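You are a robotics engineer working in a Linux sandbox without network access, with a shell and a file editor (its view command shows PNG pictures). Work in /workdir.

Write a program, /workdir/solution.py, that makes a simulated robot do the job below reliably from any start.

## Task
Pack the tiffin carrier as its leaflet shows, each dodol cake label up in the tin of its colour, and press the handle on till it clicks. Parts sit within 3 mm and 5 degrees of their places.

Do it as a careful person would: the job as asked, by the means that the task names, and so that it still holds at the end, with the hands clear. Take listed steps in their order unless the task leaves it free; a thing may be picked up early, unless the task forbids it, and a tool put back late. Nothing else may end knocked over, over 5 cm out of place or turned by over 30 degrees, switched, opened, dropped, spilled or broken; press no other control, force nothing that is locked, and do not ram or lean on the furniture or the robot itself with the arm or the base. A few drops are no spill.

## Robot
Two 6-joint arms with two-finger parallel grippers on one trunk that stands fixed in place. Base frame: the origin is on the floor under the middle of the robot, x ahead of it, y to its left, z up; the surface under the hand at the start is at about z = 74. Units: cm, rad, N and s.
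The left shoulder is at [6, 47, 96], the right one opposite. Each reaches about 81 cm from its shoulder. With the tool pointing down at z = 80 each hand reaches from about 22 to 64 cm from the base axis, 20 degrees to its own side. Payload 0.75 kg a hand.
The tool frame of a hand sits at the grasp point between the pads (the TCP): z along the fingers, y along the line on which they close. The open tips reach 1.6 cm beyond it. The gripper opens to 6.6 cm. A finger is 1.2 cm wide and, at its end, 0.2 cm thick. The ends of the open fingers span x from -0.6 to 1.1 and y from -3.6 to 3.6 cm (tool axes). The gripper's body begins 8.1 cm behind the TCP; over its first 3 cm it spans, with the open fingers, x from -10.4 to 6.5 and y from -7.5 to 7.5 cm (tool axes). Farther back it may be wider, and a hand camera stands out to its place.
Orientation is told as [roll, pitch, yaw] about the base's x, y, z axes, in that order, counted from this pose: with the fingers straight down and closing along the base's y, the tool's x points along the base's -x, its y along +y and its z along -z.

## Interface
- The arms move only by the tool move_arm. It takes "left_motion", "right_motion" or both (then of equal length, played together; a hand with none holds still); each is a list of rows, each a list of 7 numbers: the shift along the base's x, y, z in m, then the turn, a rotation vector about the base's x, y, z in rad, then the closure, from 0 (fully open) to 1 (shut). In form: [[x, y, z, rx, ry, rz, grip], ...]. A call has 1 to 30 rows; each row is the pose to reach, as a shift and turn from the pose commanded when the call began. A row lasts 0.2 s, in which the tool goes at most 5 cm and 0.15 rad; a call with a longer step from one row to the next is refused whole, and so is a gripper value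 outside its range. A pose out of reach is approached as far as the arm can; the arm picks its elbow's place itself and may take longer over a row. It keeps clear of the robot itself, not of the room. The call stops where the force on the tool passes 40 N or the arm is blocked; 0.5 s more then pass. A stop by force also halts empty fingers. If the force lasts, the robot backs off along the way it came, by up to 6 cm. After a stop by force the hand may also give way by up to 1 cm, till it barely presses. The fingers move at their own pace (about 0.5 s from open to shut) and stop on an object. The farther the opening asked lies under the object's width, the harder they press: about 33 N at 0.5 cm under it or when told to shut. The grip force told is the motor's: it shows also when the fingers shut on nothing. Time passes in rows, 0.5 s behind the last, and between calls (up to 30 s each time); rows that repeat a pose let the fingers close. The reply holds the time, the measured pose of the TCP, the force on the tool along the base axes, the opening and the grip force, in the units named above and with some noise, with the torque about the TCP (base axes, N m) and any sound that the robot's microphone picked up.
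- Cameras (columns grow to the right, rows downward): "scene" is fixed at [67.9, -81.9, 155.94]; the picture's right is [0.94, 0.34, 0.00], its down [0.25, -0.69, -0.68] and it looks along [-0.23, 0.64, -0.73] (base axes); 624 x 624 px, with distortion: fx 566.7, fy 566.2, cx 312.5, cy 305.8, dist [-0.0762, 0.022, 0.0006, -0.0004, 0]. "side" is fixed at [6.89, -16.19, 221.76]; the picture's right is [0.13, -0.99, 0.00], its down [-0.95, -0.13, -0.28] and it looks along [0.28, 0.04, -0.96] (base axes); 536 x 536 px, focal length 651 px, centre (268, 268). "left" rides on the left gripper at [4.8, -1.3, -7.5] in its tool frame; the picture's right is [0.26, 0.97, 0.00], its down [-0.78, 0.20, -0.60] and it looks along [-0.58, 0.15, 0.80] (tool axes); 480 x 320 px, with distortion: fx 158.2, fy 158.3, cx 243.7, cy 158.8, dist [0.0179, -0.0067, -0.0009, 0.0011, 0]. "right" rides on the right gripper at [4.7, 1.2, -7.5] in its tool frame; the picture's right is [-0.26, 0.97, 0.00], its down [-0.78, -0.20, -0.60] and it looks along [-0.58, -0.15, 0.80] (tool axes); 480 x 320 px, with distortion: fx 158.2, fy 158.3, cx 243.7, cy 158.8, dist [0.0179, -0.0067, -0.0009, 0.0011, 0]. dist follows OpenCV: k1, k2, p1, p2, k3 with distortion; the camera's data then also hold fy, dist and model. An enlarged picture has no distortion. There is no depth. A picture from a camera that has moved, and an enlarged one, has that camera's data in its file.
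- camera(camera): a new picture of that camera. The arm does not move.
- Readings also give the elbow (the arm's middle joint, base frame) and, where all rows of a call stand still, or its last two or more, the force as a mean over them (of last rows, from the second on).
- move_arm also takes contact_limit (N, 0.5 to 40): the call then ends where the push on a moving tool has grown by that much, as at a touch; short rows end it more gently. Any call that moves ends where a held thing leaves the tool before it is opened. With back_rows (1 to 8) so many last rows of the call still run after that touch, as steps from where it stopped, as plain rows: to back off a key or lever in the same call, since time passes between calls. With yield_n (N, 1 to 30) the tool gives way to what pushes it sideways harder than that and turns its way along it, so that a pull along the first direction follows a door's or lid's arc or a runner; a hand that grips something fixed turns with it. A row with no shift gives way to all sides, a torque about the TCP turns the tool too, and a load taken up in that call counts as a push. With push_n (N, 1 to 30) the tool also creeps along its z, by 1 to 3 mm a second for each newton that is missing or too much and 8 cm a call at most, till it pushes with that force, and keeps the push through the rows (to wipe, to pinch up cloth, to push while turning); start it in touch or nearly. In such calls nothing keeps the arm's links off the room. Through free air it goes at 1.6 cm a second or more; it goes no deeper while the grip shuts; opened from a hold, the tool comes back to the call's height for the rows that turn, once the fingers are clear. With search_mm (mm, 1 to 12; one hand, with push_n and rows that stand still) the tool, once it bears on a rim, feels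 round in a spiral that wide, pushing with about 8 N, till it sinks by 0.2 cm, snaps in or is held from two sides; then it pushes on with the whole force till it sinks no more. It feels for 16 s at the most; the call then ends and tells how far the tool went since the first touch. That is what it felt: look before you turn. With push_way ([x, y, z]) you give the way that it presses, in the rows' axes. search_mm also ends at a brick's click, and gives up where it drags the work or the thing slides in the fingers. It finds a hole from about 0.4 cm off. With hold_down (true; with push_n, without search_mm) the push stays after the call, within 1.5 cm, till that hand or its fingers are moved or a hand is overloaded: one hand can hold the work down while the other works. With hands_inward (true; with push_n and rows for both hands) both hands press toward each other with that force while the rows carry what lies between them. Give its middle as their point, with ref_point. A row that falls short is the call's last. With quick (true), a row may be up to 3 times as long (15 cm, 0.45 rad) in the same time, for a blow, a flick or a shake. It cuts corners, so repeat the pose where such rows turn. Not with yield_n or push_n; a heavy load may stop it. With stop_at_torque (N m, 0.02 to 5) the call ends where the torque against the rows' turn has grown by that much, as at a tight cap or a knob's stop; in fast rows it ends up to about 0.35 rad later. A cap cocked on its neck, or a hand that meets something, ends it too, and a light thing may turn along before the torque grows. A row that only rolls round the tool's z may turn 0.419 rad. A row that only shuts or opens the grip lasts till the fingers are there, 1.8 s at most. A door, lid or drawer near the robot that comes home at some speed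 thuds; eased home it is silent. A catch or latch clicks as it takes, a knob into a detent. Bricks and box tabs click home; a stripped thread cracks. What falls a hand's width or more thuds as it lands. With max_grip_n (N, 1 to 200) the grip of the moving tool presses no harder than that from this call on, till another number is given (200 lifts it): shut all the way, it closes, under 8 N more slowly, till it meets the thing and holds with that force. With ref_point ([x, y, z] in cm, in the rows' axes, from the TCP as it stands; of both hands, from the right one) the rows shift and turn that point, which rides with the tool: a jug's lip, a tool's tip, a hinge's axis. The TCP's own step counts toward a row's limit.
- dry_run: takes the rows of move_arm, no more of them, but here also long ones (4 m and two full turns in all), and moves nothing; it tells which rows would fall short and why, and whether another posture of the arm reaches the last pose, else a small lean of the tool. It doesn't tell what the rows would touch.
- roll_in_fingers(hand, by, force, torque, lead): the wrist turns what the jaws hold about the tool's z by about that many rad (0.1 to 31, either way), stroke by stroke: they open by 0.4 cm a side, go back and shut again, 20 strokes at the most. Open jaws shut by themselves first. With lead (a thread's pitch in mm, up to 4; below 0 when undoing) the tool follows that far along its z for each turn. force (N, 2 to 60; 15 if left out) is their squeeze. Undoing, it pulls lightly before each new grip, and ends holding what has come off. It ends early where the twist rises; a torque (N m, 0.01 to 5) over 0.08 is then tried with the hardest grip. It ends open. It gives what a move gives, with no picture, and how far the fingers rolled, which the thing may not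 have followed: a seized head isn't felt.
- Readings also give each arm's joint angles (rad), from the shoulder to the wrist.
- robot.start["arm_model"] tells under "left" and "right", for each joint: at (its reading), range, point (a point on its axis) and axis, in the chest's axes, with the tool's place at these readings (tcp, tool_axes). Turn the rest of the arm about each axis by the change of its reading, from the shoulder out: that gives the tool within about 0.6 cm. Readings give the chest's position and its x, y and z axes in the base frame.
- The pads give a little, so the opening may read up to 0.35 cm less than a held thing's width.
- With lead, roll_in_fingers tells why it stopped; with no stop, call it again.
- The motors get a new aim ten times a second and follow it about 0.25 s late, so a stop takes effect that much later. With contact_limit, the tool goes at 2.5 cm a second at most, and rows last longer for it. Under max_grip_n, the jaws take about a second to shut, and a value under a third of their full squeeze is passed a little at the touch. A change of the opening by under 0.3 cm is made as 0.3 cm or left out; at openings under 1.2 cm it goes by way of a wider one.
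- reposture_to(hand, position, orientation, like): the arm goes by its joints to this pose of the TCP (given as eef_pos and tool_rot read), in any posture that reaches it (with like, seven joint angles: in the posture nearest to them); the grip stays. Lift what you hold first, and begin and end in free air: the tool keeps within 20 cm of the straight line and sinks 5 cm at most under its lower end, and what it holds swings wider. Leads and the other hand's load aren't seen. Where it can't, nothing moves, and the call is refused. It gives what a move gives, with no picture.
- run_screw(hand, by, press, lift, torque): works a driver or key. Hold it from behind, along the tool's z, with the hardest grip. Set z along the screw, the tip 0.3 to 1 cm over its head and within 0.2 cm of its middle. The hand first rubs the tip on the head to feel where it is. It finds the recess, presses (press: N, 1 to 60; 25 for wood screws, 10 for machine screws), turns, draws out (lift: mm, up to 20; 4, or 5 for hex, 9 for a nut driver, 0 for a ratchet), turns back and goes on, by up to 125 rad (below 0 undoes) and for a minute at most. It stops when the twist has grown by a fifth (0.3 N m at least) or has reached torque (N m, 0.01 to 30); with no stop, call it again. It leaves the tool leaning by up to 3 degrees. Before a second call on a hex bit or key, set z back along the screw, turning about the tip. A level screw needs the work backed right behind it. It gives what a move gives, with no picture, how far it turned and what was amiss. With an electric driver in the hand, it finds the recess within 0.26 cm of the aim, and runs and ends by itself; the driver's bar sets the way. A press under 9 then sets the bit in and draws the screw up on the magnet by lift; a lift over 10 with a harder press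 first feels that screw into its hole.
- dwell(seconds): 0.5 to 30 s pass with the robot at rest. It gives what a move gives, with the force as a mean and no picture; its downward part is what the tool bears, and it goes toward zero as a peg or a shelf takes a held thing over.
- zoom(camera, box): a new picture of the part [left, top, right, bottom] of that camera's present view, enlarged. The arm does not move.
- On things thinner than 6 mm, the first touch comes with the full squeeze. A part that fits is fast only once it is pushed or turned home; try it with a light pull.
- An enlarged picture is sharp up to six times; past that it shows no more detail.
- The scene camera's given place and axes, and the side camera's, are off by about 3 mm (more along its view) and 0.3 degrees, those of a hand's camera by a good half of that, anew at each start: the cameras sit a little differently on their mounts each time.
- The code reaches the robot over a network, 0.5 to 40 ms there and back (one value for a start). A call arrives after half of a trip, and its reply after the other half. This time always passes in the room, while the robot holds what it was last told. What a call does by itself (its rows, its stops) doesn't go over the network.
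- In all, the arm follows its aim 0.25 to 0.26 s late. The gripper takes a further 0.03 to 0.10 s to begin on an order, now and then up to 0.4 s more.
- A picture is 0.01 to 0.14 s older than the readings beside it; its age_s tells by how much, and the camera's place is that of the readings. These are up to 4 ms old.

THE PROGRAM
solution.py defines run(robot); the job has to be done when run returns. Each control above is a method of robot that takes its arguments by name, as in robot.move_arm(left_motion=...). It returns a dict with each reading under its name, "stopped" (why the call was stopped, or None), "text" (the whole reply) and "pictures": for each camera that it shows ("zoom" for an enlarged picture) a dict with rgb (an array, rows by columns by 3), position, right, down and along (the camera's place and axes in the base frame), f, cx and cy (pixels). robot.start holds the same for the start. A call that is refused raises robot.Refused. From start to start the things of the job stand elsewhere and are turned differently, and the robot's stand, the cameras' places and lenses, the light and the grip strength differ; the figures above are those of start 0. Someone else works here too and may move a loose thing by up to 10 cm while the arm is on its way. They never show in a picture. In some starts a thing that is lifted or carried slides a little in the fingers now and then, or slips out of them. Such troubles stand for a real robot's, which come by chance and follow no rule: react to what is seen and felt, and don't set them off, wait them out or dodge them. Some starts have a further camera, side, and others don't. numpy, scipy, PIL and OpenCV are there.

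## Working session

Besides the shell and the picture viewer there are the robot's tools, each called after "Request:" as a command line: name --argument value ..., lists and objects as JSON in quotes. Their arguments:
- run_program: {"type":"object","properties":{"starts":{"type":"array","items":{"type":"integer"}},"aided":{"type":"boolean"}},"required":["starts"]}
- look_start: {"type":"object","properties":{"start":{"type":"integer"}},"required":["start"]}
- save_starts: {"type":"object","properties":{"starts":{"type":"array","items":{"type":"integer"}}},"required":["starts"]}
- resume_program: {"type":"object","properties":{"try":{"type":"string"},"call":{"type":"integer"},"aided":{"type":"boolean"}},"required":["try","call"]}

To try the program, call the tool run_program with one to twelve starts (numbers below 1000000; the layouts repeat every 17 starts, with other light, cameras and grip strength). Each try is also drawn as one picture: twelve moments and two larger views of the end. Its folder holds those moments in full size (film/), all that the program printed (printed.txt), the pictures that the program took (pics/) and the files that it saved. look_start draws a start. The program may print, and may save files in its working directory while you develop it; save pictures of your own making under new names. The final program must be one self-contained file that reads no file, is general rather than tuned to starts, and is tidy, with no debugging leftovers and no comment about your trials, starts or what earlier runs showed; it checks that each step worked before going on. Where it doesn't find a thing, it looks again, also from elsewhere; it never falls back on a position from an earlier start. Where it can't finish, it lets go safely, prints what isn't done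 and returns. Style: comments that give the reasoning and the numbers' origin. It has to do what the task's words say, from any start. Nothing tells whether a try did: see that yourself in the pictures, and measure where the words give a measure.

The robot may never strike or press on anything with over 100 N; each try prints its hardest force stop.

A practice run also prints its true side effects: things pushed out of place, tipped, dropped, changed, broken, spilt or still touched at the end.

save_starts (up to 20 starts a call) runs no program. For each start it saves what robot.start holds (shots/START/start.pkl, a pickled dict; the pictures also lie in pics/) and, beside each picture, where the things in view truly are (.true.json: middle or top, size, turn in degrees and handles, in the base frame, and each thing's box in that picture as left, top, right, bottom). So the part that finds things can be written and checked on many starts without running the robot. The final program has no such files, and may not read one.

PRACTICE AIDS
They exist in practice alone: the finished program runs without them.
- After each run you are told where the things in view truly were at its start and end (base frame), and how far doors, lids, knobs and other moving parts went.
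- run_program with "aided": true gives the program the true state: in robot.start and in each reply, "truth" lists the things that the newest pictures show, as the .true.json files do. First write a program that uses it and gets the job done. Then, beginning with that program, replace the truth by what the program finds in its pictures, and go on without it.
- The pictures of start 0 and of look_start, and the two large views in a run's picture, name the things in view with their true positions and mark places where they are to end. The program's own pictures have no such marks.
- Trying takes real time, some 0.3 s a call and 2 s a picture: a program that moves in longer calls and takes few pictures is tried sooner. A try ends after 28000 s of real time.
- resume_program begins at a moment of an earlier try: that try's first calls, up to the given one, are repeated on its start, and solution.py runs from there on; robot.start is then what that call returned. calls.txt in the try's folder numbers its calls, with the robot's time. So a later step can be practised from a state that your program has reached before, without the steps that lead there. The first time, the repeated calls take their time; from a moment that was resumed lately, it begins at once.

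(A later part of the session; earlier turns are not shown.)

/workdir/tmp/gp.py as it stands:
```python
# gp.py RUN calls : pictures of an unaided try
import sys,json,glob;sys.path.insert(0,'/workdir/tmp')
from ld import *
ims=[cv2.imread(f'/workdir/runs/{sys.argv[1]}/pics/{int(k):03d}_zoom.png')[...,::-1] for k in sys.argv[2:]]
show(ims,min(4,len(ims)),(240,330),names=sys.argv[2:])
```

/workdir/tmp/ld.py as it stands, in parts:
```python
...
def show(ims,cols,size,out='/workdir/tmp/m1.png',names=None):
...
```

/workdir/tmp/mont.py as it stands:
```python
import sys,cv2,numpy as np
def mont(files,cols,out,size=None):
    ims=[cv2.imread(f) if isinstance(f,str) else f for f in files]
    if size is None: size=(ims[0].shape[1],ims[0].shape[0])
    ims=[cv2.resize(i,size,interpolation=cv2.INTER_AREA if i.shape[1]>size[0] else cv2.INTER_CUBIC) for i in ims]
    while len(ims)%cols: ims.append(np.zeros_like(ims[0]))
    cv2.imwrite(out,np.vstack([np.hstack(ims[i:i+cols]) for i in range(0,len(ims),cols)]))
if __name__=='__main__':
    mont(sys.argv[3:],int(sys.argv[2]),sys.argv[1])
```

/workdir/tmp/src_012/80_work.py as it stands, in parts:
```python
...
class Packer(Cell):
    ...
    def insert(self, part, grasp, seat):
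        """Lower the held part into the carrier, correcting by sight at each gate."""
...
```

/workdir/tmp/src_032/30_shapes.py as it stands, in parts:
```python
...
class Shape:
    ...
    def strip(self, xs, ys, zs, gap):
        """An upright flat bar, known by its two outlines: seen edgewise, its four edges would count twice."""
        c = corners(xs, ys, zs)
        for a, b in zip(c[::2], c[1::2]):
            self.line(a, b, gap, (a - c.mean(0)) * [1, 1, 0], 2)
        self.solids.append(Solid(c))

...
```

```bash
cd /workdir && cat tmp/ld.py | head -40; python tmp/gp.py 033_start131014 700 704 707 710 717 723 701 705 708 711 718 724; ls -t tmp/*.png | head -3
```

```text
import pickle,glob,sys,cv2,numpy as np
sys.path.insert(0,'/workdir/tmp')
from mont import mont
np.set_printoptions(suppress=True,linewidth=200,precision=2)
def last(): return sorted(glob.glob('/workdir/runs/*'))[-1]
class Pic(dict):
    def __getitem__(s,k):
        v=dict.__getitem__(s,k)
        return cv2.imdecode(np.frombuffer(v,np.uint8),1) if isinstance(v,bytes) else v
def load(d=None):
    L=[e for f in sorted(glob.glob((d or last())+'/log*.pkl')) for e in pickle.load(open(f,'rb'))]
    for n,kw,r in L:
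        if r.get('pictures'): r['pictures']={c:Pic(p) for c,p in r['pictures'].items()}
    return L
def tagged(L):
    out={}
    for i,(n,kw,r) in enumerate(L):
        if n=='tag' and i+1<len(L) and L[i+1][2].get('pictures'): out[kw['name']]=list(L[i+1][2]['pictures'].values())[0]
    return out
def show(ims,cols,size,out='/workdir/tmp/m1.png',names=None):
    res=[]
    for k,im in enumerate(ims):
        s=min(size[0]/im.shape[1],size[1]/im.shape[0]);a=cv2.resize(im[...,::-1],None,fx=s,fy=s,interpolation=cv2.INTER_CUBIC if s>1 else cv2.INTER_AREA)
        b=np.zeros((size[1],size[0],3),np.uint8);b[:a.shape[0],:a.shape[1]]=a[:size[1],:size[0]]
        if names: cv2.putText(b,str(names[k]),(4,14),0,.5,(0,0,0),3);cv2.putText(b,str(names[k]),(4,14),0,.5,(0,255,255),1)
        res.append(b)
    mont(res,cols,out)
tmp/m1.png
tmp/m2.png
tmp/m3.png[ WARN:0@0.009] global loadsave.cpp:275 findDecoder imread_('/workdir/runs/033_start131014/pics/700_zoom.png'): can't open/read file: check file path/integrity
Traceback (most recent call last):
  File "/workdir/tmp/gp.py", line 4, in <module>
    ims=[cv2.imread(f'/workdir/runs/{sys.argv[1]}/pics/{int(k):03d}_zoom.png')[...,::-1] for k in sys.argv[2:]]
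         ~~~~~~~~~~~~~~~~~~~~~~~~~~~~~~~~~~~~~~~~~~~~~~~~~~~~~~~~~~~~~~~~~~~~~^^^^^^^^^^
TypeError: 'NoneType' object is not subscriptable
```

```bash
cd /workdir && ls runs/033_start131014/pics | grep png | awk -F_ '$1>=670 && $1<=830' | sort -n | tr '\n' ' '; head -5 runs/033_start131014/calls.txt; ls runs/033_start131014/pics | head
```

```text
671_zoom.png 672_zoom.png 675_zoom.png 676_zoom.png 680_zoom.png 681_zoom.png 685_zoom.png 686_zoom.png 687_zoom.png 688_zoom.png 693_zoom.png 695_zoom.png 701_zoom.png 704_zoom.png 705_zoom.png 707_zoom.png 708_zoom.png 713_zoom.png 714_zoom.png 717_zoom.png 718_zoom.png 723_zoom.png 724_zoom.png 729_zoom.png 730_zoom.png 731_zoom.png 732_zoom.png 736_zoom.png 739_zoom.png 746_zoom.png 751_zoom.png 752_zoom.png 755_zoom.png 756_zoom.png 758_zoom.png 759_zoom.png 762_zoom.png 763_zoom.png 769_zoom.png 770_zoom.png 775_zoom.png 776_zoom.png 784_zoom.png 785_zoom.png 786_zoom.png 787_zoom.png 788_zoom.png 789_zoom.png 792_zoom.png 793_zoom.png 794_zoom.png 795_zoom.png 796_zoom.png 797_zoom.png 798_zoom.png 801_zoom.png 802_zoom.png 803_zoom.png 804_zoom.png 805_zoom.png 806_zoom.png 807_zoom.png 808_zoom.png 809_zoom.png 810_zoom.png 811_zoom.png 812_zoom.png 813_zoom.png 816_zoom.png 817_zoom.png 818_zoom.png 819_zoom.png 820_zoom.png 821_zoom.png 822_zoom.png 825_zoom.png 826_zoom.png 827_zoom.png 828_zoom.png 829_zoom.png 830_zoom.png 1 3.4 s move_arm
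2 6.5 s move_arm
3 6.6 s zoom
4 6.6 s zoom
5 8.0 s zoom
000_left.json
000_left.png
000_right.json
000_right.png
000_scene.json
000_scene.png
000_side.json
000_side.png
004_zoom.json
004_zoom.png
```

```bash
cd /workdir && cat > tmp/gq.py <<'E'
# gq.py RUN from to : zoom pictures of an unaided try, by call number
import sys,json,glob,os;sys.path.insert(0,'/workdir/tmp')
from ld import *
def mapping(run):
    calls=[int(l.split()[0]) for l in open(f'/workdir/runs/{run}/calls.txt') if l.strip().endswith('zoom')]
    pics=sorted(int(os.path.basename(f).split('_')[0]) for f in glob.glob(f'/workdir/runs/{run}/pics/*_zoom.png'))
    return calls,pics
if __name__=='__main__':
    run=sys.argv[1];calls,pics=mapping(run);print(len(calls),len(pics))
    m=dict(zip(calls,pics));ks=[int(k) for k in sys.argv[2:]]
    print([(k,m[k]) for k in ks])
    ims=[cv2.imread(f'/workdir/runs/{run}/pics/{m[k]:03d}_zoom.png')[...,::-1] for k in ks]
    show(ims,min(6,len(ims)),(260,380),names=ks)
E
python tmp/gq.py 033_start131014 700 704 707 710 717 723 701 705 708 711 718 724; cat runs/033_start131014/pics/717_zoom.json
```

```text
640 640
[(700, 751), (704, 755), (707, 758), (710, 762), (717, 769), (723, 775), (701, 752), (705, 756), (708, 759), (711, 763), (718, 770), (724, 776)]
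{"position": [28.58, -9.11, 101.41], "right": [0.1369, 0.6575, -0.7409], "down": [0.6311, 0.5186, 0.5768], "along": [0.7636, -0.5465, -0.3439], "f": 393.4, "cx": 205.3, "cy": 299.6, "age_s": 0.03}
```

View /workdir/tmp/m1.png

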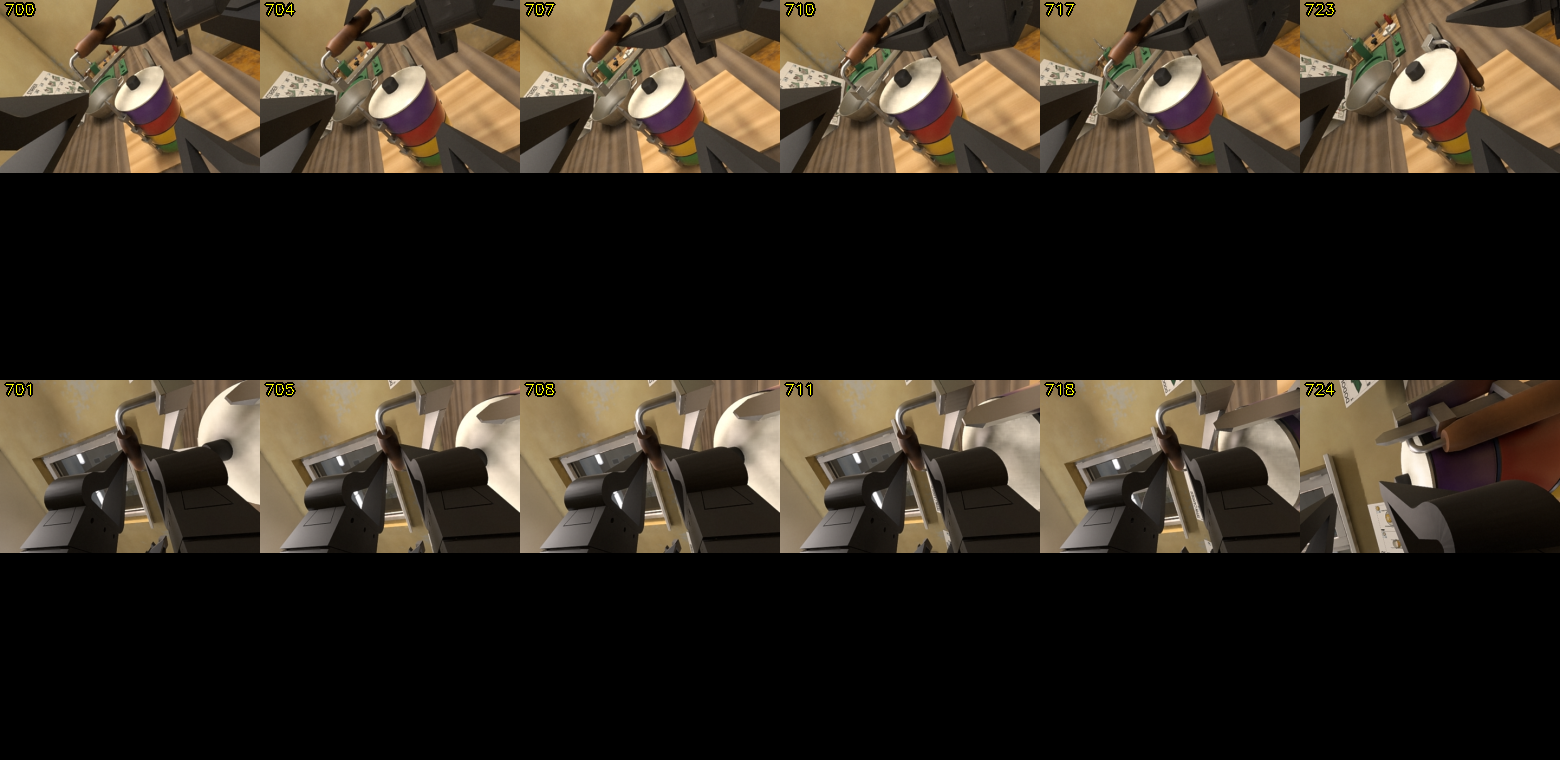

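```bash
cd /workdir && cat > tmp/gq2.py <<'E'
import sys;sys.path.insert(0,'/workdir/tmp')
from gq import *
run=sys.argv[1];calls,pics=mapping(run);m=dict(zip(calls,pics));ks=[int(k) for k in sys.argv[2:]]
ims=[cv2.imread(f'/workdir/runs/{run}/pics/{m[k]:03d}_zoom.png')[...,::-1] for k in ks]
print([i.shape for i in ims])
show(ims,2,(780,520),names=ks)
E
python tmp/gq2.py 033_start131014 710 711 717 718
```

```text
[(320, 480, 3), (320, 480, 3), (320, 480, 3), (320, 480, 3)]
```

View /workdir/tmp/m1.png

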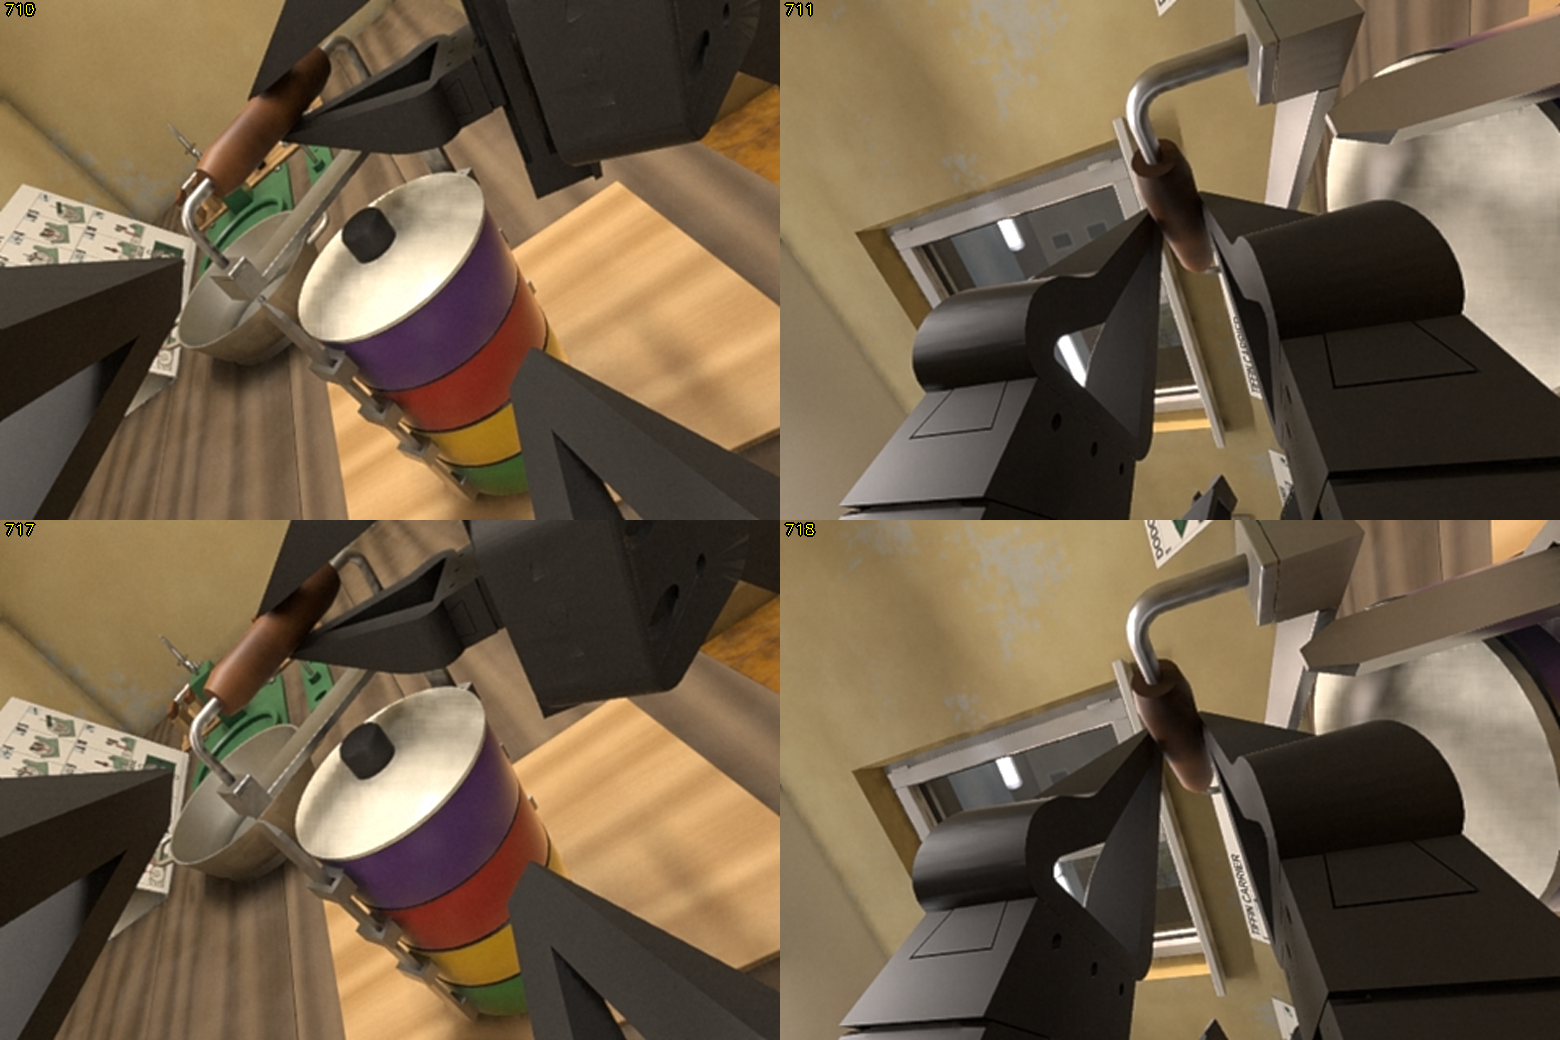

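```bash
cd /workdir && cat src/35_parts.py src/40_vision.py
```

```text
# A tin's axes: origin in the middle of its rim, z up, x through its lugs or straps.
RIM, WALL, TIN_HEIGHT, PITCH = 5.0, 4.86, 4.5, 4.0  # WALL: the middle of the wall
STRAP, STRAP_TOP, LUG_BOTTOM = 5.7, 15.4, -1.65
CAKE_RADIUS, CAKE_HEIGHT = 2.8, 2.6  # a cake's origin is the middle of its label
SKIRT = 0.6  # below the lid's origin, which sits in the rim's plane
GRIP_HEIGHT, GRIP_RADIUS = 4.0, 0.9  # the handle's origin is under the middle of its bar
BOARD = np.array([15.0, 12.5, 0.8])  # half its length, half its width, its thickness
TABLE = 74.0
FLOOR = -4.1  # of a tin, inside

# The leaflet's steps in their order, each with the height of the part's origin over the base's rim.
SEATS = {"green cake": FLOOR + CAKE_HEIGHT}
for level, colour in enumerate(("yellow", "red", "purple"), 1):
    SEATS[colour + " tin"] = level * PITCH
    SEATS[colour + " cake"] = level * PITCH + FLOOR + CAKE_HEIGHT
SEATS.update(lid=3 * PITCH, handle=STRAP_TOP - 1.2)


def bowl():
    """A tin without lugs: a dark rim, light inside."""
    shape = Shape()
    shape.ring(4.765, 0, 90, -1, 1)
    shape.ring(4.765, -0.16, 90, -1, -1)
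    shape.ring(5.015, 0, 36, 1, -1)
    shape.ring(5.015, -0.11, 48, 0, 1)
    shape.ring(4.94, -3.92, 36, 0, 1)
    shape.barrel([0, 0, -3.92], [0, 0, -0.3], 4.94)
    shape.solids.append(Wall(WALL, -TIN_HEIGHT, -0.05))
    return shape


def tin_shape():
    shape = bowl()
    for k in (-1, 1):
        shape.box([5.17 * k, 6.24 * k], [-1.025, 1.025], [LUG_BOTTOM, -0.64], 0.2)
        shape.loop(corners([5.48 * k, 5.925 * k], [-0.71, 0.71], [-0.64])[[0, 1, 3, 2]], 0.2)
    return shape


def base_shape():
    shape = bowl()
    for x in (-STRAP, STRAP):
        shape.strip([x - 0.15, x + 0.15], [-0.6, 0.6], [-3.7, 14.8], 0.45)
        shape.loop([[x, -0.6, 14.8], [x, -0.25, STRAP_TOP], [x, 0.25, STRAP_TOP], [x, 0.6, 14.8]], 0.2)
    return shape


def cake_shape():
    shape = Shape()
    shape.ring(1.505, 0, 36, -1)  # the white label, and the coloured ring on it
    shape.ring(1.38, 0, 24, 1)
    shape.ring(1.27, 0, 24, -1)
    shape.ring(2.78, -0.46, 72, 0, -1)
    shape.ring(2.72, -CAKE_HEIGHT, 24, 0, 1)
    shape.ring(2.72, -CAKE_HEIGHT, 72, -1, 1)  # the wrapper gleams along its lower edge
    shape.barrel([0, 0, -2.4], [0, 0, -0.5], 2.78, 0.2)
    shape.solids.append(Solid(np.vstack([circle(2.7, -2.55), circle(2.7, -0.45), circle(2.45, 0)])))
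    return shape


def lid_shape():
    shape = Shape()
    shape.ring(5.045, 0.24, 100, 0, -1)
    shape.ring(5.045, 0, 100, 0, 1)
    shape.ring(4.62, -SKIRT, 72, 0, 1)
    shape.ring(1.085, 1.93, 36, 1, -1)  # the dark knob
    shape.ring(1.085, 0.71, 36, 1, 1)
    shape.barrel([0, 0, 0.75], [0, 0, 1.85], 1.085, 0.2)
    shape.solids.append(Solid(np.vstack([circle(5, 0.03), circle(5, 0.2), circle(1, 0.65)])))
    shape.solids.append(Solid(np.vstack([circle(4.6, -SKIRT), circle(4.6, 0)])))
    shape.solids.append(Solid(np.vstack([circle(1.03, 0.7), circle(1.03, 1.9)])))
    return shape


@functools.cache
def carrier_shape(packed):
    """The base with the parts named in packed; cakes lie too deep to tell anything."""
    shape = base_shape()
    for name in packed:
        if not name.endswith("cake"):
            shape.include(KINDS[name.split()[-1]].shape, SEATS[name])
    return shape


def handle_shape():
    shape = Shape()
    top = Z * GRIP_HEIGHT
    shape.box([-5.17, 5.17], [-1.0, 1.0], [0.02, 0.38], 0.5)
    shape.barrel(top - 2.5 * X, top + 2.5 * X, GRIP_RADIUS, 0.2)
    shape.solids.append(Solid(np.vstack([circle(r, x)[:, ::-1] + top for r, x in
                                         ((0.62, -3.55), (0.86, -2.5), (0.86, 2.5), (0.62, 3.55))])))
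    for k in (-1, 1):
        shape.box([5.17 * k, 6.24 * k], [-1.02, 1.02], [0, 1.47], 0.3)
        shape.barrel(top + 2.6 * k * X, top + 3.6 * k * X, GRIP_RADIUS, 0.2, 0.66)
        shape.loop(circle(0.66, 3.6 * k)[:, ::-1] + top)
        bend = [[k * (4.7 + math.sin(a)), 0, 3.0 + math.cos(a)] for a in np.linspace(0, math.pi / 2, 5)]
        rod = [top + 3.7 * k * X, *bend, [STRAP * k, 0, 1.6]]
        for a, b in zip(rod, rod[1:]):
            shape.barrel(a, b, 0.235)
    return shape


@functools.cache
def gripper_shape(opening, side):
    """The gripper's bodies in tool axes: two fingers, their rail, two cameras, the wrist."""
    shape, g = Shape(), opening / 2
    for k in (-1, 1):
        shape.solids.append(Solid(np.vstack([
            corners([-0.6, 0.65], [k * g, k * (g + 0.25)], [1.6]),
            corners([-2.05, 2.05], [k * (g + 0.3), k * (g + 2.2)], [-3.6]),
            corners([-2.65, 2.65], [k * (g + 0.6), k * (g + 2.7)], [-5.4, -6.2]),
            corners([-2.2, 1.7], [k * (g + 0.7), k * (g + 2.6)], [-8.1])])))
    for box in (([-3.2, 2.2], [-7.5, 7.5], [-9.9, -7.8]),
                ([3.6, 6.5], [-1.25 * side - 2.2, -1.25 * side + 2.2], [-9.6, -7.7]),
                ([-10.4, -6.5], [-2.2, 2.2], [-12.9, -8.9]),
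                ([-6.5, -4], [-1.3, 1.3], [-12.6, -11]),
                ([-4, 2.5], [-2.8, 2.8], [-22, -9.9])):
        shape.solids.append(Solid(corners(*box)))
    return shape


@functools.cache
def finger_shape(opening):
    """All that a hand's own camera sees of it."""
    shape = Shape()
    shape.solids = gripper_shape(opening, 1).solids[:2]
    return shape


def board_shape():
    shape = Shape()
    shape.loop(corners([-BOARD[0], BOARD[0]], [-BOARD[1], BOARD[1]], [0])[[0, 1, 3, 2]], 0.5)
    shape.samples[:, 6:9] = -unit(shape.samples[:, :3])  # it is lighter than the table
    return shape


# rest: height of the origin over the surface it lies on. foot: radius of what touches that surface.
# span: half its width from above. mass: its centre of mass on its z axis. least: the score that tells
# it from other things. opening: of the fingers on the way in. force: of the grip; a cake dents from 7 N on.
Kind = namedtuple("Kind", "shape rest foot span mass least opening force")
KINDS = {
    "base": Kind(base_shape(), TIN_HEIGHT, 4.6, RIM, -1.0, 0.44, 2.8, 200),
    "tin": Kind(tin_shape(), TIN_HEIGHT, 4.6, RIM, -2.7, 0.54, 2.8, 200),
    "cake": Kind(cake_shape(), CAKE_HEIGHT, 2.5, CAKE_RADIUS, -1.3, 0.4, FULL_OPENING, 4.5),
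    "lid": Kind(lid_shape(), SKIRT, 4.5, 5.1, 0.2, 0.5, 4.5, 200),
    "handle": Kind(handle_shape(), 1.0, 6.7, 3.0, 2.0, 0.44, 3.4, 200),
}


# ----------------------------------------------------------------------------
# Seeing: fitting the shapes' edges to the edges in pictures
# ----------------------------------------------------------------------------

def doubts(across, height, tilt, spin):
    """Standard deviations of a pose: shifts along, then turns about the base's axes."""
    return np.array([across, across, height, tilt, tilt, spin])


SURE = doubts(1e-3, 1e-3, 1e-5, 1e-5)
# Fixed draws from a normal distribution, to spread trial poses over a doubt.
DRAWS = np.vstack([np.zeros(6), np.random.default_rng(0).normal(size=(399, 6))])


class Body:
    """A shape at a pose T, believed beforehand to lie within doubt of prior."""

    def __init__(self, shape, T, doubt=SURE):
        self.shape, self.T, self.prior, self.doubt = shape, T, T, doubt


class View:
    """An undistorted picture. T, in doubt like a body's pose, is the pose of what
    carries the camera: the tool for a hand's camera, else the camera itself."""

    def __init__(self, picture, doubt=SURE, tool=None):
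        told = camera_pose(picture)
        self.T = self.prior = told if tool is None else tool
        self.mount, self.doubt = inverse(self.T) @ told, doubt
        self.f, self.centre = picture["f"], np.array([picture["cx"], picture["cy"]])
        self.rgb = np.asarray(picture["rgb"], np.float32)
        self.size = np.array(self.rgb.shape[1::-1])
        self.screens = []  # (shape, the body or view whose pose it has or None for this view, margin)
        # The root evens out contrast between dark and light surroundings. Colour is
        # tripled, as wood on wood differs in little else, and smoothed more, being grainier.
        root = np.sqrt(self.rgb / 255 + 0.01)
        self.image = (cv2.GaussianBlur(root, (0, 0), 0.7)
                      + 2 * cv2.GaussianBlur(root - root.mean(2, keepdims=True), (0, 0), 1.3))
        self.cache = {}

    @property
    def camera(self):
        return self.T @ self.mount

    def project(self, points):
        C = self.camera
        c = (points - C[:3, 3]) @ C[:3, :3]
        return self.centre + self.f * c[..., :2] / np.maximum(c[..., 2:], 0.1)

    def scale(self, point):
        """Pixels to a centimetre near point."""
        return self.f / max(moved(inverse(self.camera), point)[2], 1.0)

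    def from_above(self, middle, reach, scale=8.0):
        """The picture as if the camera looked straight down at the square round middle.

        In it, a thing that is moved over the table keeps its size and nearly its outline.
        """
        eye, size = self.camera[:3, 3], int(2 * reach * scale)
        centre = size / 2 + scale * (eye - middle)[:2] * [1, -1]
        square = corners([-reach, reach], [-reach, reach], [0]) / 4 + middle
        warp = cv2.getPerspectiveTransform(
            np.float32(self.project(square)), np.float32(size / 2 + scale * (square - middle)[:, :2] * [1, -1]))
        rgb = cv2.warpPerspective(self.rgb, warp, (size, size), borderMode=cv2.BORDER_REPLICATE)
        return View(dict(rgb=rgb, position=eye, right=X, down=-Y, along=-Z, f=scale * (eye - middle)[2],
                         cx=centre[0], cy=centre[1]))

    def behind(self, bodies):
        """The same view, told of bodies that may hide things in it."""
        view = copy.copy(self)
        view.screens = self.screens + [(body.shape, body, 0.08) for body in bodies]
        return view

    def shows(self, points, own=None):
        """Which points are in the picture and behind no screen but the body own."""
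        uv = self.project(points)
        seen = np.all((uv > 2) & (uv < self.size - 3), -1)
        for shape, owner, margin in self.screens:
            if (owner or self) is not own:
                back = inverse((owner or self).T)
                seen &= ~shape.hides(moved(back, points), moved(back, self.camera[:3, 3]), margin)
        return seen

    def read(self, image, uv):
        flat = np.asarray(uv, np.float32).reshape(-1, uv.shape[-2], 2)
        values = cv2.remap(image, flat, None, cv2.INTER_LINEAR, borderMode=cv2.BORDER_REPLICATE)
        return values.reshape(uv.shape[:-1] + image.shape[2:])

    def slope(self, blur):
        """The colours' slopes along both picture axes at this blur, and a faint edge's slope."""
        blur = round(2 * max(blur, 0.8)) / 2
        if blur not in self.cache:
            smooth = cv2.GaussianBlur(self.image, (0, 0), blur)
            dx, dy = (cv2.Sobel(smooth, cv2.CV_32F, *k, scale=1 / 8) for k in ((1, 0), (0, 1)))
            grain = np.median(np.hypot(dx[::4, ::4], dy[::4, ::4]).sum(2))
            self.cache[blur] = dx, dy, max(2.5 * grain, 0.02 / blur)
        return self.cache[blur]

    def strength(self, uv, normals, signs, blur):
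        """0..1: how much of an edge lies at uv across the normals, lighter where signs say."""
        dx, dy, faint = self.slope(blur)
        return edge_strength(self.read(dx, uv), self.read(dy, uv), normals, signs, faint)

    def strength_maps(self, step, border):
        """The strength at every step-th pixel, for 16 normals with a sign and 8 without."""
        if (step, border) not in self.cache:
            dx, dy, faint = self.slope(0.6 * step)
            maps = [edge_strength(dx[::step, ::step], dy[::step, ::step],
                                  np.float32(heading(k * math.pi / 8)[:2]), np.float32(k < 16), faint)
                    for k in range(24)]
            self.cache[step, border] = np.pad(np.float32(maps), ((0, 0), (border, border + 1), (border, border + 1)))
        return self.cache[step, border]

    def outline(self, body, keyed=None):
        """The body's edge samples that show: their points, pixels, normals and signs."""
        T = body.T
        s, seen = body.shape.edges(moved(inverse(T), self.camera[:3, 3]))
        s = s[seen if keyed is None else seen & ((s[:, 12] > 0) == keyed)]
        s = s[self.shows(moved(T, s[:, :3]), body)]
        points = moved(T, s[:, :3])
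        uv = self.project(points)
        tangents = unit(self.project(points + 0.01 * s[:, 3:6] @ T[:3, :3].T) - uv)
        normals = tangents[:, ::-1] * [1, -1]
        lighter = self.project(points + 0.01 * s[:, 6:9] @ T[:3, :3].T) - uv
        return points, uv, normals, np.sign((lighter * normals).sum(1).round(9))

    def rates(self, points, normals, pivot):
        """Pixels by which points cross their edges for each of six motions about pivot."""
        C = self.camera
        c = (points - C[:3, 3]) @ C[:3, :3]
        across = (np.c_[normals, -(normals * c[:, :2]).sum(1) / c[:, 2]] * self.f / c[:, 2:]) @ C[:3, :3].T
        return np.c_[across, np.cross(points - pivot, across)]

    def colour(self, points, own):
        """Hue (degrees), saturation and value of the median colour at those points of the body own that show."""
        points = moved(own.T, points)
        seen = self.shows(points, own)
        rgb = np.median(self.read(self.rgb, self.project(points[seen] if seen.any() else points)), 0) / 255
        return cv2.cvtColor(np.float32([[rgb]]), cv2.COLOR_RGB2HSV)[0, 0]


def edge_strength(dx, dy, normals, signs, faint):
    """Slope across an edge counts for it and slope along it against it; it saturates past faint."""
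    across = dx * normals[..., :1] + dy * normals[..., 1:]
    along = dy * normals[..., :1] - dx * normals[..., 1:]
    ones = np.ones(3, np.float32)
    size = (np.where(signs == 0, np.abs(across) @ ones, signs * (across @ ones)) - np.abs(along) @ ones).clip(0)
    return size / (size + faint)


def strengths(view, body):
    _, uv, normals, signs = view.outline(body)
    return view.strength(uv, normals, signs, 1.0) if len(uv) else np.zeros(0)


def match(view, body):
    """0..1: the mean edge strength under the body's outline; little if little of it shows."""
    found = strengths(view, body)
    return found.sum() / (len(found) + 10)


def edge_offsets(view, body, reach):
    """For each edge sample: its point, normal, the offset (px) to the picture's edge, a weight."""
    points, uv, normals, signs = view.outline(body)
    if len(uv) == 0:
        return points, normals, np.zeros(0), np.zeros(0)
    reach = max(reach * view.scale(body.T[:3, 3]), 2.0)
    ticks = np.linspace(-reach, reach, 21)
    profile = view.strength(uv[:, None] + ticks[:, None] * normals[:, None], normals[:, None],
                            signs[:, None], reach / 8)
    left, mid, right = profile[:, :-2], profile[:, 1:-1], profile[:, 2:]
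    merit = mid * ((mid > left) & (mid >= right)) * np.exp(-1.5 * (ticks[1:-1] / reach) ** 2)
    best = (np.arange(len(uv)), merit.argmax(1))
    fine = 0.5 * (left[best] - right[best]) / np.minimum(left[best] - 2 * mid[best] + right[best], -1e-6)
    return (points, normals, ticks[1:-1][best[1]] + fine.clip(-0.5, 0.5) * (ticks[1] - ticks[0]),
            mid[best] ** 2 * (merit[best] > 0))


def adjust(views, bodies, reach=0.3, rounds=6):
    """Fit bodies and cameras together by least squares on the edge offsets.

    Edges are sought within reach cm at first and ever nearer after. The priors
    hold whatever the pictures leave open.
    """
    free = [*views, *bodies]
    stiffness = np.diag(np.concatenate([k.doubt for k in free]) ** -2.0)
    for span in np.geomspace(reach, 0.1, rounds):
        rows, offsets, weights, widths = [], [], [], []
        for v, view in enumerate(views):
            for b, body in enumerate(bodies, len(views)):
                points, normals, offset, weight = edge_offsets(view, body, span)
                J = np.zeros((len(points), len(free), 6))
                J[:, b] = view.rates(points, normals, body.T[:3, 3])
                J[:, v] = -view.rates(points, normals, view.T[:3, 3])
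                rows.append(J.reshape(len(points), 6 * len(free)))
                offsets.append(offset)
                weights.append(weight)
                widths.append(np.full(len(points), max(0.35 * span * view.scale(body.T[:3, 3]), 0.7)))
        J, offset, weight, width = (np.concatenate(k) for k in (rows, offsets, weights, widths))
        pull = np.concatenate([difference(k.T, k.prior) for k in free])
        d = 0 * pull
        for _ in range(4):
            # Edge errors are far from independent, hence twice the width as their deviation.
            w = weight / (1 + ((offset - J @ d) / width) ** 2) ** 2 / (2 * width) ** 2
            d = np.linalg.solve(J.T @ (w[:, None] * J) + stiffness, J.T @ (w * offset) + stiffness @ pull)
        for k, step in zip(free, d.reshape(-1, 6)):
            k.T = nudged(k.T, step)


def scan(view, body, poses, reach, grain=0.15, keyed=None, apart=None):
    """Try each of poses at every shift across the line of sight, up to reach cm in steps of grain.

    Gives (score, pose) pairs, the best first: one for each of poses or, with
    apart, one for each place that is the best within so many cm.
    """
    start, scale = body.T, view.scale(body.T[:3, 3])
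    step = max(2, round(grain * scale))
    border = 4 * math.ceil(reach * scale / step / 4)
    maps, width = view.strength_maps(step, border), 2 * border + 1
    scores = np.zeros((len(poses), width, width), np.float32)
    for score, body.T in zip(scores, poses):
        _, uv, normals, signs = view.outline(body, keyed)
        sector = np.round(np.arctan2(normals[:, 1], normals[:, 0]) * 8 / math.pi).astype(int)
        sector = np.where(signs == 0, 16 + sector % 8, (sector + 8 * (signs < 0)) % 16)
        picks = np.c_[sector, np.round(uv / step).astype(int)][::1 + len(uv) // 200]
        for k, u, v in picks:
            score += maps[k, v:v + width, u:u + width]
        score /= len(picks) + 10
    body.T = start
    if apart is None:
        peaks = [(k, *divmod(score.argmax(), width)) for k, score in enumerate(scores)]
    else:
        best = scores.max(0)
        tops = np.argwhere((best == ndimage.maximum_filter(best, round(2 * apart * scale / step))) & (best > 0.1))
        peaks = [(scores[:, v, u].argmax(), v, u) for v, u in tops]
    peaks.sort(key=lambda peak: -scores[peak])
    return [(scores[k, v, u], shifted(poses[k], view.camera[:3, :2] @ [u - border, v - border] * step / scale))
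            for k, v, u in peaks]


def seek(view, body, doubt, reach, trials=60):
    """The score and the pose, within about doubt of the body's, that suit this one picture best.

    Edge fits stick at wrong edges a few millimetres off, so the most promising
    of many trial poses are fitted, and then poses close to the best of these.
    """
    kept = body.T, body.prior, body.doubt, view.T, view.prior, view.doubt
    guess, view.prior, view.doubt, body.doubt = body.T, view.T, SURE, doubt
    poses, fits = [nudged(guess, d * doubt) for d in DRAWS[:trials]], []
    for grain, count in ((0.2, 4), (0.1, 3)):
        for _, T in scan(view, body, poses, reach, grain)[:count]:
            body.T, body.prior = T, pose(guess[:3, :3], T[:3, 3])
            adjust([view], [body])
            unlikely = ((difference(guess, body.T) / doubt.clip(0.01))[3:] ** 2).sum()  # locked turns don't count
            fits.append((match(view, body) - 0.003 * unlikely, body.T))
        best = max(fits, key=lambda fit: fit[0])
        poses, reach = [nudged(best[1], 0.4 * d * doubt) for d in DRAWS[:1 + trials // 2]], min(reach, 0.8)
    body.T, body.prior, body.doubt, view.T, view.prior, view.doubt = kept
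    return best


def turn_merits(view, body, angles):
    """For each turn of the body about its own axis, by how much its keyed edges' strength exceeds that of chance."""
    start, merits, blur = body.T, [], 0.06 * view.scale(body.T[:3, 3])
    for angle in angles:
        body.T = spun(start, angle)
        _, uv, normals, signs = view.outline(body, keyed=True)
        merits.append((view.strength(uv, normals, signs, blur) - 0.2).sum() if len(uv) else 0)
    body.T = start
    return np.array(merits)


def spins(view, body, span, count):
    """Turns of the body about its own axis, up to span and 8 degrees apart, that best suit its keyed edges."""
    start, found = body.T, []
    for _, T in scan(view, body, [spun(start, a) for a in np.arange(-span, span, 2 * DEG)], 0.4, 0.1, keyed=True):
        angle = spin_between(start, T)
        if all(abs(wrap(angle - other, math.pi)) > 8 * DEG for other in found):
            found.append(angle)
    return found[:count]
```

```bash
cd /workdir && cat src/60_cell.py | sed -n 1,228p; cat tmp/lib.py; cat tmp/ed.py
```

```text
# ----------------------------------------------------------------------------
# What is known of the table, and the looks that keep it up to date
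# ----------------------------------------------------------------------------

# Three overlapping squares cover all of the table that either arm can pick from.
TILES, TILE_REACH = corners([49], (-42, -2, 38), [TABLE]), 26
CAMERA_DOUBT = doubts(0.4, 0.5, 0.35 * DEG, 0.35 * DEG)  # "off by about 3 mm and 0.3 degrees"
TOOL_DOUBT = doubts(0.6, 0.6, 3 * DEG, 3 * DEG)  # "some millimetres and mostly 2 to 6 degrees"


class Cell:
    def __init__(self, robot):
        self.robot = robot
        self.left, self.right = self.arms = [Arm(robot, hand) for hand in ("left", "right")]
        self.left.other, self.right.other = self.right, self.left
        self.cameras = [camera for camera in ("scene", "side") if camera in robot.start["pictures"]]
        self.corrections = {camera: np.eye(4) for camera in self.cameras}  # of their told poses
        self.parts = {}  # the loose parts, and "base" for the carrier as far as it is packed
        self.boards, self.packed, self.area = [], (), None
        self.misses = []  # (kind, place) where a close look showed no such part
        self.lenience = 0.0  # by how much a score may fall short, once looks from all sides have found nothing
        self.failures = []  # (name, arm, tool pose) of the grasps that led to trouble

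    @property
    def carrier(self):
        return self.parts["base"]

    @property
    def missing(self):
        return [name for name in ("base", *SEATS) if name not in self.parts and name not in self.packed]

    def heights(self, points, grow=0.0):
        """The height of the surface under points, were the boards larger by grow all round."""
        height = np.full(points.shape[:-1], TABLE)
        for board in self.boards:
            height += BOARD[2] * (np.abs(moved(inverse(board), points)[..., :2]) < BOARD[:2] + grow).all(-1)
        return height

    def floor(self, points, margin):
        """The height of the surface under each set of points; NaN if a board's edge comes within margin."""
        low = self.heights(points, -margin).min(-1)
        return np.where(self.heights(points, margin).max(-1) > low, np.nan, low)

    def mark_area(self):
        """Only the boards and the strip between them are known to be table with nothing else on it."""
        known = [moved(board, board_shape().cloud) for board in self.boards]
        if len(known) < 2:
            known += [part.points for part in self.parts.values()]
        if known:
            self.area = ConvexHull(np.vstack(known)[:, :2]).equations

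    def beyond(self, points):
        """How far points stand out of the known area, away from the robot or to its sides.

        The leaflet begins 4.5 cm or more behind the boards and leans back by 27 degrees.
        """
        sides = self.area[self.area[:, 0] > -0.5]
        return (points[..., :2] @ sides[:, :2].T + sides[:, 2]).max(-1) - 3 - 0.4 * (points[..., 2] - TABLE)

    def enlarge(self, camera, C, points, margin):
        """A picture of points with margin cm round them, by a camera that is thought to be at C."""
        whole = self.robot.start["pictures"][camera]
        size = np.array(whole["rgb"].shape[1::-1])
        c = moved(inverse(C), points)
        uv = whole["f"] * c[:, :2] / c[:, 2:].clip(1) + [whole["cx"], whole["cy"]]
        extent = np.ptp(uv, axis=0) + 2 * margin * whole["f"] / max(c[:, 2].mean(), 1)
        half = size / 2 * np.clip((extent / size).max(), 0.18, 1)  # it is sharp up to six times
        middle = np.clip((uv.min(0) + uv.max(0)) / 2, half, size - half)
        return self.robot.zoom(camera=camera, box=[int(k) for k in (*(middle - half), *(middle + half))])[
            "pictures"]["zoom"]

    def screened(self, view, points):
        """The view, told of the parts that may hide some of points."""
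        aim, eye = points.mean(0), view.camera[:3, 3]
        radius = norm(points - aim, axis=1).max() + 2
        return view.behind(part for part in self.parts.values() if from_segment(part.points, aim, eye).min() < radius)

    def fixed_view(self, camera, points, margin):
        view = View(self.enlarge(camera, camera_pose(self.robot.start["pictures"][camera]), points, margin))
        view.T = view.prior = view.T @ self.corrections[camera]
        return view.behind(arm.body for arm in self.arms)

    def hand_view(self, arm, points, margin, doubt=TOOL_DOUBT):
        view = View(self.enlarge(arm.hand, arm.tool @ arm.mount, points, margin), doubt, arm.read)
        view.T = view.prior = arm.tool
        view.screens.append((finger_shape(round(arm.opening, 1)), None, 0.15))
        return view

    def settled(self, part, eye, grow):
        """The pose in which part comes to rest from lying flat at a board's height, on its line of sight from eye.

        Of all tilts and lifts that take its footprint clear of the surface, that one leaves its centre of mass lowest.
        """
        sight, foot = (eye - part.middle) / (eye - part.middle)[2], part.middle - Z * part.sizes.rest
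        T = part.flat(foot + sight * (TABLE + BOARD[2] - foot[2]), yaw_of(part.T))
        for _ in range(5):
            points, middle = moved(T, part.footprint), moved(T, part.centre)
            levers = (np.vstack([moved(T, Z * part.sizes.mass), points]) - middle) * [1, 1, 0] + Z
            *slope, lift = linprog(levers[0], -levers[1:], points[:, 2] - self.heights(points, grow),
                                   bounds=[(-0.4, 0.4), (-0.4, 0.4), (None, None)]).x
            T = pose(swing(Z, Z - [*slope, 0]), middle + lift * sight) @ shifted(T, -middle)
        return T

    def ground(self, view, part):
        """Fit a lying part to a view, and give its score.

        A board's edge may prop it. Its place by that edge is known to 4 mm, which may leave two ways
        to lie; the picture decides between them, and overrules both if it is clearly against them.
        """
        free, eye = part.T, view.camera[:3, 3]
        score, T = rest_on(view, part, free[2, 3] + (self.heights(part.points) - part.points[:, 2]).max(), 0.3, 0.1)
        fits, tried = [(score - 0.08, T)], []
        for grow in (0, -0.4, 0.4):
            part.T = free
            part.T = self.settled(part, eye, grow)
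            if all(norm(difference(T, part.T)[3:]) > 5 * DEG for T in tried):
                tried.append(part.T)
                if norm(difference(free, part.T)[3:]) > 3 * DEG:
                    part.T = seek(view, part, part.doubts(0.1, 0.02), 1.2, 8)[1]
                    part.T = self.settled(part, eye, grow)
                score, T = rest_on(view, part, part.T[2, 3], 0.05, 0.005)
                fits.append((score - 0.04 * abs(grow), T))
        score, part.T = max(fits, key=lambda fit: fit[0])
        part.level = norm(difference(part.flat(part.middle, yaw_of(part.T)), part.T)[3:]) < 2 * DEG
        return score

    def find_boards(self):
        """Find the boards, and fit the fixed cameras to them: as told, the two disagree by up to 3 cm."""
        views, boards = [self.fixed_view(camera, TILES, TILE_REACH) for camera in self.cameras], []
        found = sorted((lead for view in views for lead in board_leads(view)), key=lambda lead: -lead[0])
        for T in self.boards + [T for _, T in found]:
            if len(boards) < 2 and all(norm((T - board.T)[:3, 3]) > 2 * BOARD[0] for board in boards):
                known = len(boards) < len(self.boards)
                boards.append(Body(board_shape(), T, SURE if known else doubts(3.0, 0.01, 1e-5, 0.1)))
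        if not boards:
            return
        for view in views:
            view.doubt = CAMERA_DOUBT
        adjust(views, boards, 3.0, 12)
        #D dbg(f"boards {[[round(float(match(v,b)),2) for v in views] for b in boards]}")
        self.boards += [board.T for board in boards[len(self.boards):]
                        if max(match(view, board) for view in views) > 0.45]
        for camera, view in zip(self.cameras, views):
            self.corrections[camera] = self.corrections[camera] @ inverse(view.prior) @ view.T

    def examine(self, view, part, reach):
        """Fit a lying part to a view. Gives its score, and the names that its colours allow with their costs."""
        view = self.screened(view, part.points)
        _, part.T = find(view, part, reach, spin=0.2 * (part.kind == "base") if part.sighted else math.pi / 2)
        score = self.ground(view, part) * min(1, 2.5 * view.shows(part.points, part).mean())
        stacked = part.kind == "base" and len(self.packed) > 1  # then its shape alone tells it from all else
        return score, {"base": 0} if stacked else name_costs(view, part)

    def candidates(self, kind, looks, taken):
        """(score, part, name costs) for the places in looks that may hold a part of this kind, the best first."""
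        shape, found = carrier_shape(self.packed) if kind == "base" else KINDS[kind].shape, []
        sought = shape.plain if kind == "tin" else shape
        for view, middle, reach in looks:
            leading = [Part(kind, T) for _, T in leads(view, middle, reach, kind, sought, 0.35 - self.lenience)]
            for part in [part for part in leading if not any(map(part.overlaps, taken))][:5]:
                part.shape = shape
                score, costs = self.examine(view, part, 1.0)
                misses = sum(k == kind and norm((p - part.middle)[:2]) < 3 for k, p in self.misses)
                #D dbg_lead(part, score, costs, view)
                found.append((score - 0.1 * misses, part, costs))
        return sorted(found, key=lambda lead: -lead[0])

    def search(self, looks):
        """Find missing parts in looks, each a view with the middle and reach of what it shows.

        Large things come first, as their edges mimic the small ones; and a tin passes for
        the base more easily than the base for a tin.
        """
        taken = list(self.parts.values())
        for kind in ("tin", "base", "lid", "cake", "handle"):
            names, things = [name for name in self.missing if name.endswith(kind)], {}
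            for score, part, costs in self.candidates(kind, looks, taken) if names else ():
                if (score > KINDS[kind].least - self.lenience and costs.keys() & names
                        and not any(map(part.overlaps, taken))):
                    things.setdefault(next(filter(part.overlaps, things), part), []).append(costs)
            for part, name in zip(things, best_names(list(things.values())[:len(names)], names)):
                taken.append(part)
                if name:
                    part.name, self.parts[name] = name, part

    def track(self, part, views):
        """Refresh a part's pose from the first of views that has it in sight; False if it doesn't show there."""
        before, level = part.T, part.level
        view = next((view for view in views
                     if self.screened(view, part.points).shows(part.points, part).mean() > 0.6), None)
        if view is None:
            return True
        score, costs = self.examine(view, part, 1.5)
        #D dbg_track(part, costs, score)
        if (costs and part.name not in costs) or score < part.sizes.least + 0.1 * (not costs):
            part.T, part.level = before, level
            return False
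        if part.kind == "tin" and part.sighted:  # from afar, long straps tell a turn to 2 degrees; lugs may not
            part.T = spun(part.T, spin_between(part.T, before))
        part.surveyed = True
        return True

    def tiles(self, camera):
        return [(self.fixed_view(camera, middle[None], TILE_REACH + 1), middle, TILE_REACH) for middle in TILES]

    def survey(self):
        """With both arms parked: see that each part is where it was, and find those that aren't.

        The scene camera's slant shows colours and tilts best; the side camera is asked for what it can't see.
        Gives the parts that did not show at their places.
        """
        self.parts = {name: part for name, part in self.parts.items() if not part.lost}
        tiles, unseen = functools.cache(self.tiles), []
        if not self.boards:
            self.find_boards()
        for part in list(self.parts.values()):
            nearest = norm(TILES - part.middle, axis=1).argmin()
            if not self.track(part, (tiles(camera)[nearest][0] for camera in self.cameras)):
                unseen.append(self.parts.pop(part.name))
        if self.missing:
            self.search([look for camera in self.cameras for look in tiles(camera)])
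        for part in unseen:  # these cameras' word counts only against parts that they showed before
            if not part.surveyed:
                self.parts.setdefault(part.name, part)
        self.mark_area()
        #D dbg_parts(self, "survey")
import os,re,sys;sys.path.insert(0,'/workdir/tmp')
from ld import *
for f in sorted(glob.glob('/workdir/src/*.py')): exec(compile(open(f).read().replace('#D return','return'),f,'exec'))
def draw(view,bodies,s=2,crop=True):
    im=cv2.resize((255*(view.rgb/255)**.7).astype(np.uint8),None,fx=s,fy=s,interpolation=cv2.INTER_CUBIC);U=[]
    for b,col in zip(bodies,[(0,255,0),(255,0,255),(0,200,255),(255,120,0)]*3):
        _,uv,n,_=view.outline(b);U.append(uv)
        for p in uv: cv2.circle(im,tuple(np.round(((p+.5)*s-.5)*8).astype(int)),int(os.environ.get("DOT",7)),col,-1,cv2.LINE_AA,3)
    U=np.vstack(U)
    if crop and len(U)>5:
        a=((U.min(0)-15)*s).astype(int).clip(0);b=((U.max(0)+15)*s).astype(int);im=im[a[1]:b[1],a[0]:b[0]]
    return im
def kind_of(n): return 'base' if n.startswith('green tiffin') else n.split()[-1]
def truth_of(L): return [kw['T'] for n,kw,r in L if n=='tag' and kw['name']=='truth'][0]
def true_name(n): return dict(base='green tiffin tin',lid='tiffin lid',handle='tiffin handle').get(n) or n.replace(' tin',' tiffin tin').replace(' cake',' dodol cake')
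OFF=dict(base=-5.45,tin=2.25,cake=1.3,lid=-.8,handle=-2.45)
def versus(part,t):
    c=part.T[:3,3]-OFF[part.kind]*part.T[:3,2]
    return c-t['centre'],tilt_of(part.T)/DEG-t['tilt'],0 if part.round else wrap(yaw_of(part.T)/DEG-t['yaw'],180)
def dbg_lead(*a): pass
def sub(f,a,b):
    f='/workdir/src/'+[g for g in __import__('os').listdir('/workdir/src') if g.startswith(str(f))][0]
    s=open(f).read();assert s.count(a)==1,(f,s.count(a),a);open(f,'w').write(s.replace(a,b))
def subdef(f,name,new):
    """replace a whole def (top level or method)"""
    import re
    f='/workdir/src/'+[g for g in __import__('os').listdir('/workdir/src') if g.startswith(str(f))][0]
    L=open(f).read().split('\n');i=[k for k,l in enumerate(L) if re.match(r'( {4})?def %s[(]'%name,l)];assert len(i)==1,(name,i);i=i[0]
    ind=len(L[i])-len(L[i].lstrip());j=i+1
    while j<len(L) and (not L[j].strip() or len(L[j])-len(L[j].lstrip())>ind): j+=1
    while not L[j-1].strip(): j-=1
    L[i:j]=new.strip('\n').split('\n') if new else []
    open(f,'w').write('\n'.join(L))
```

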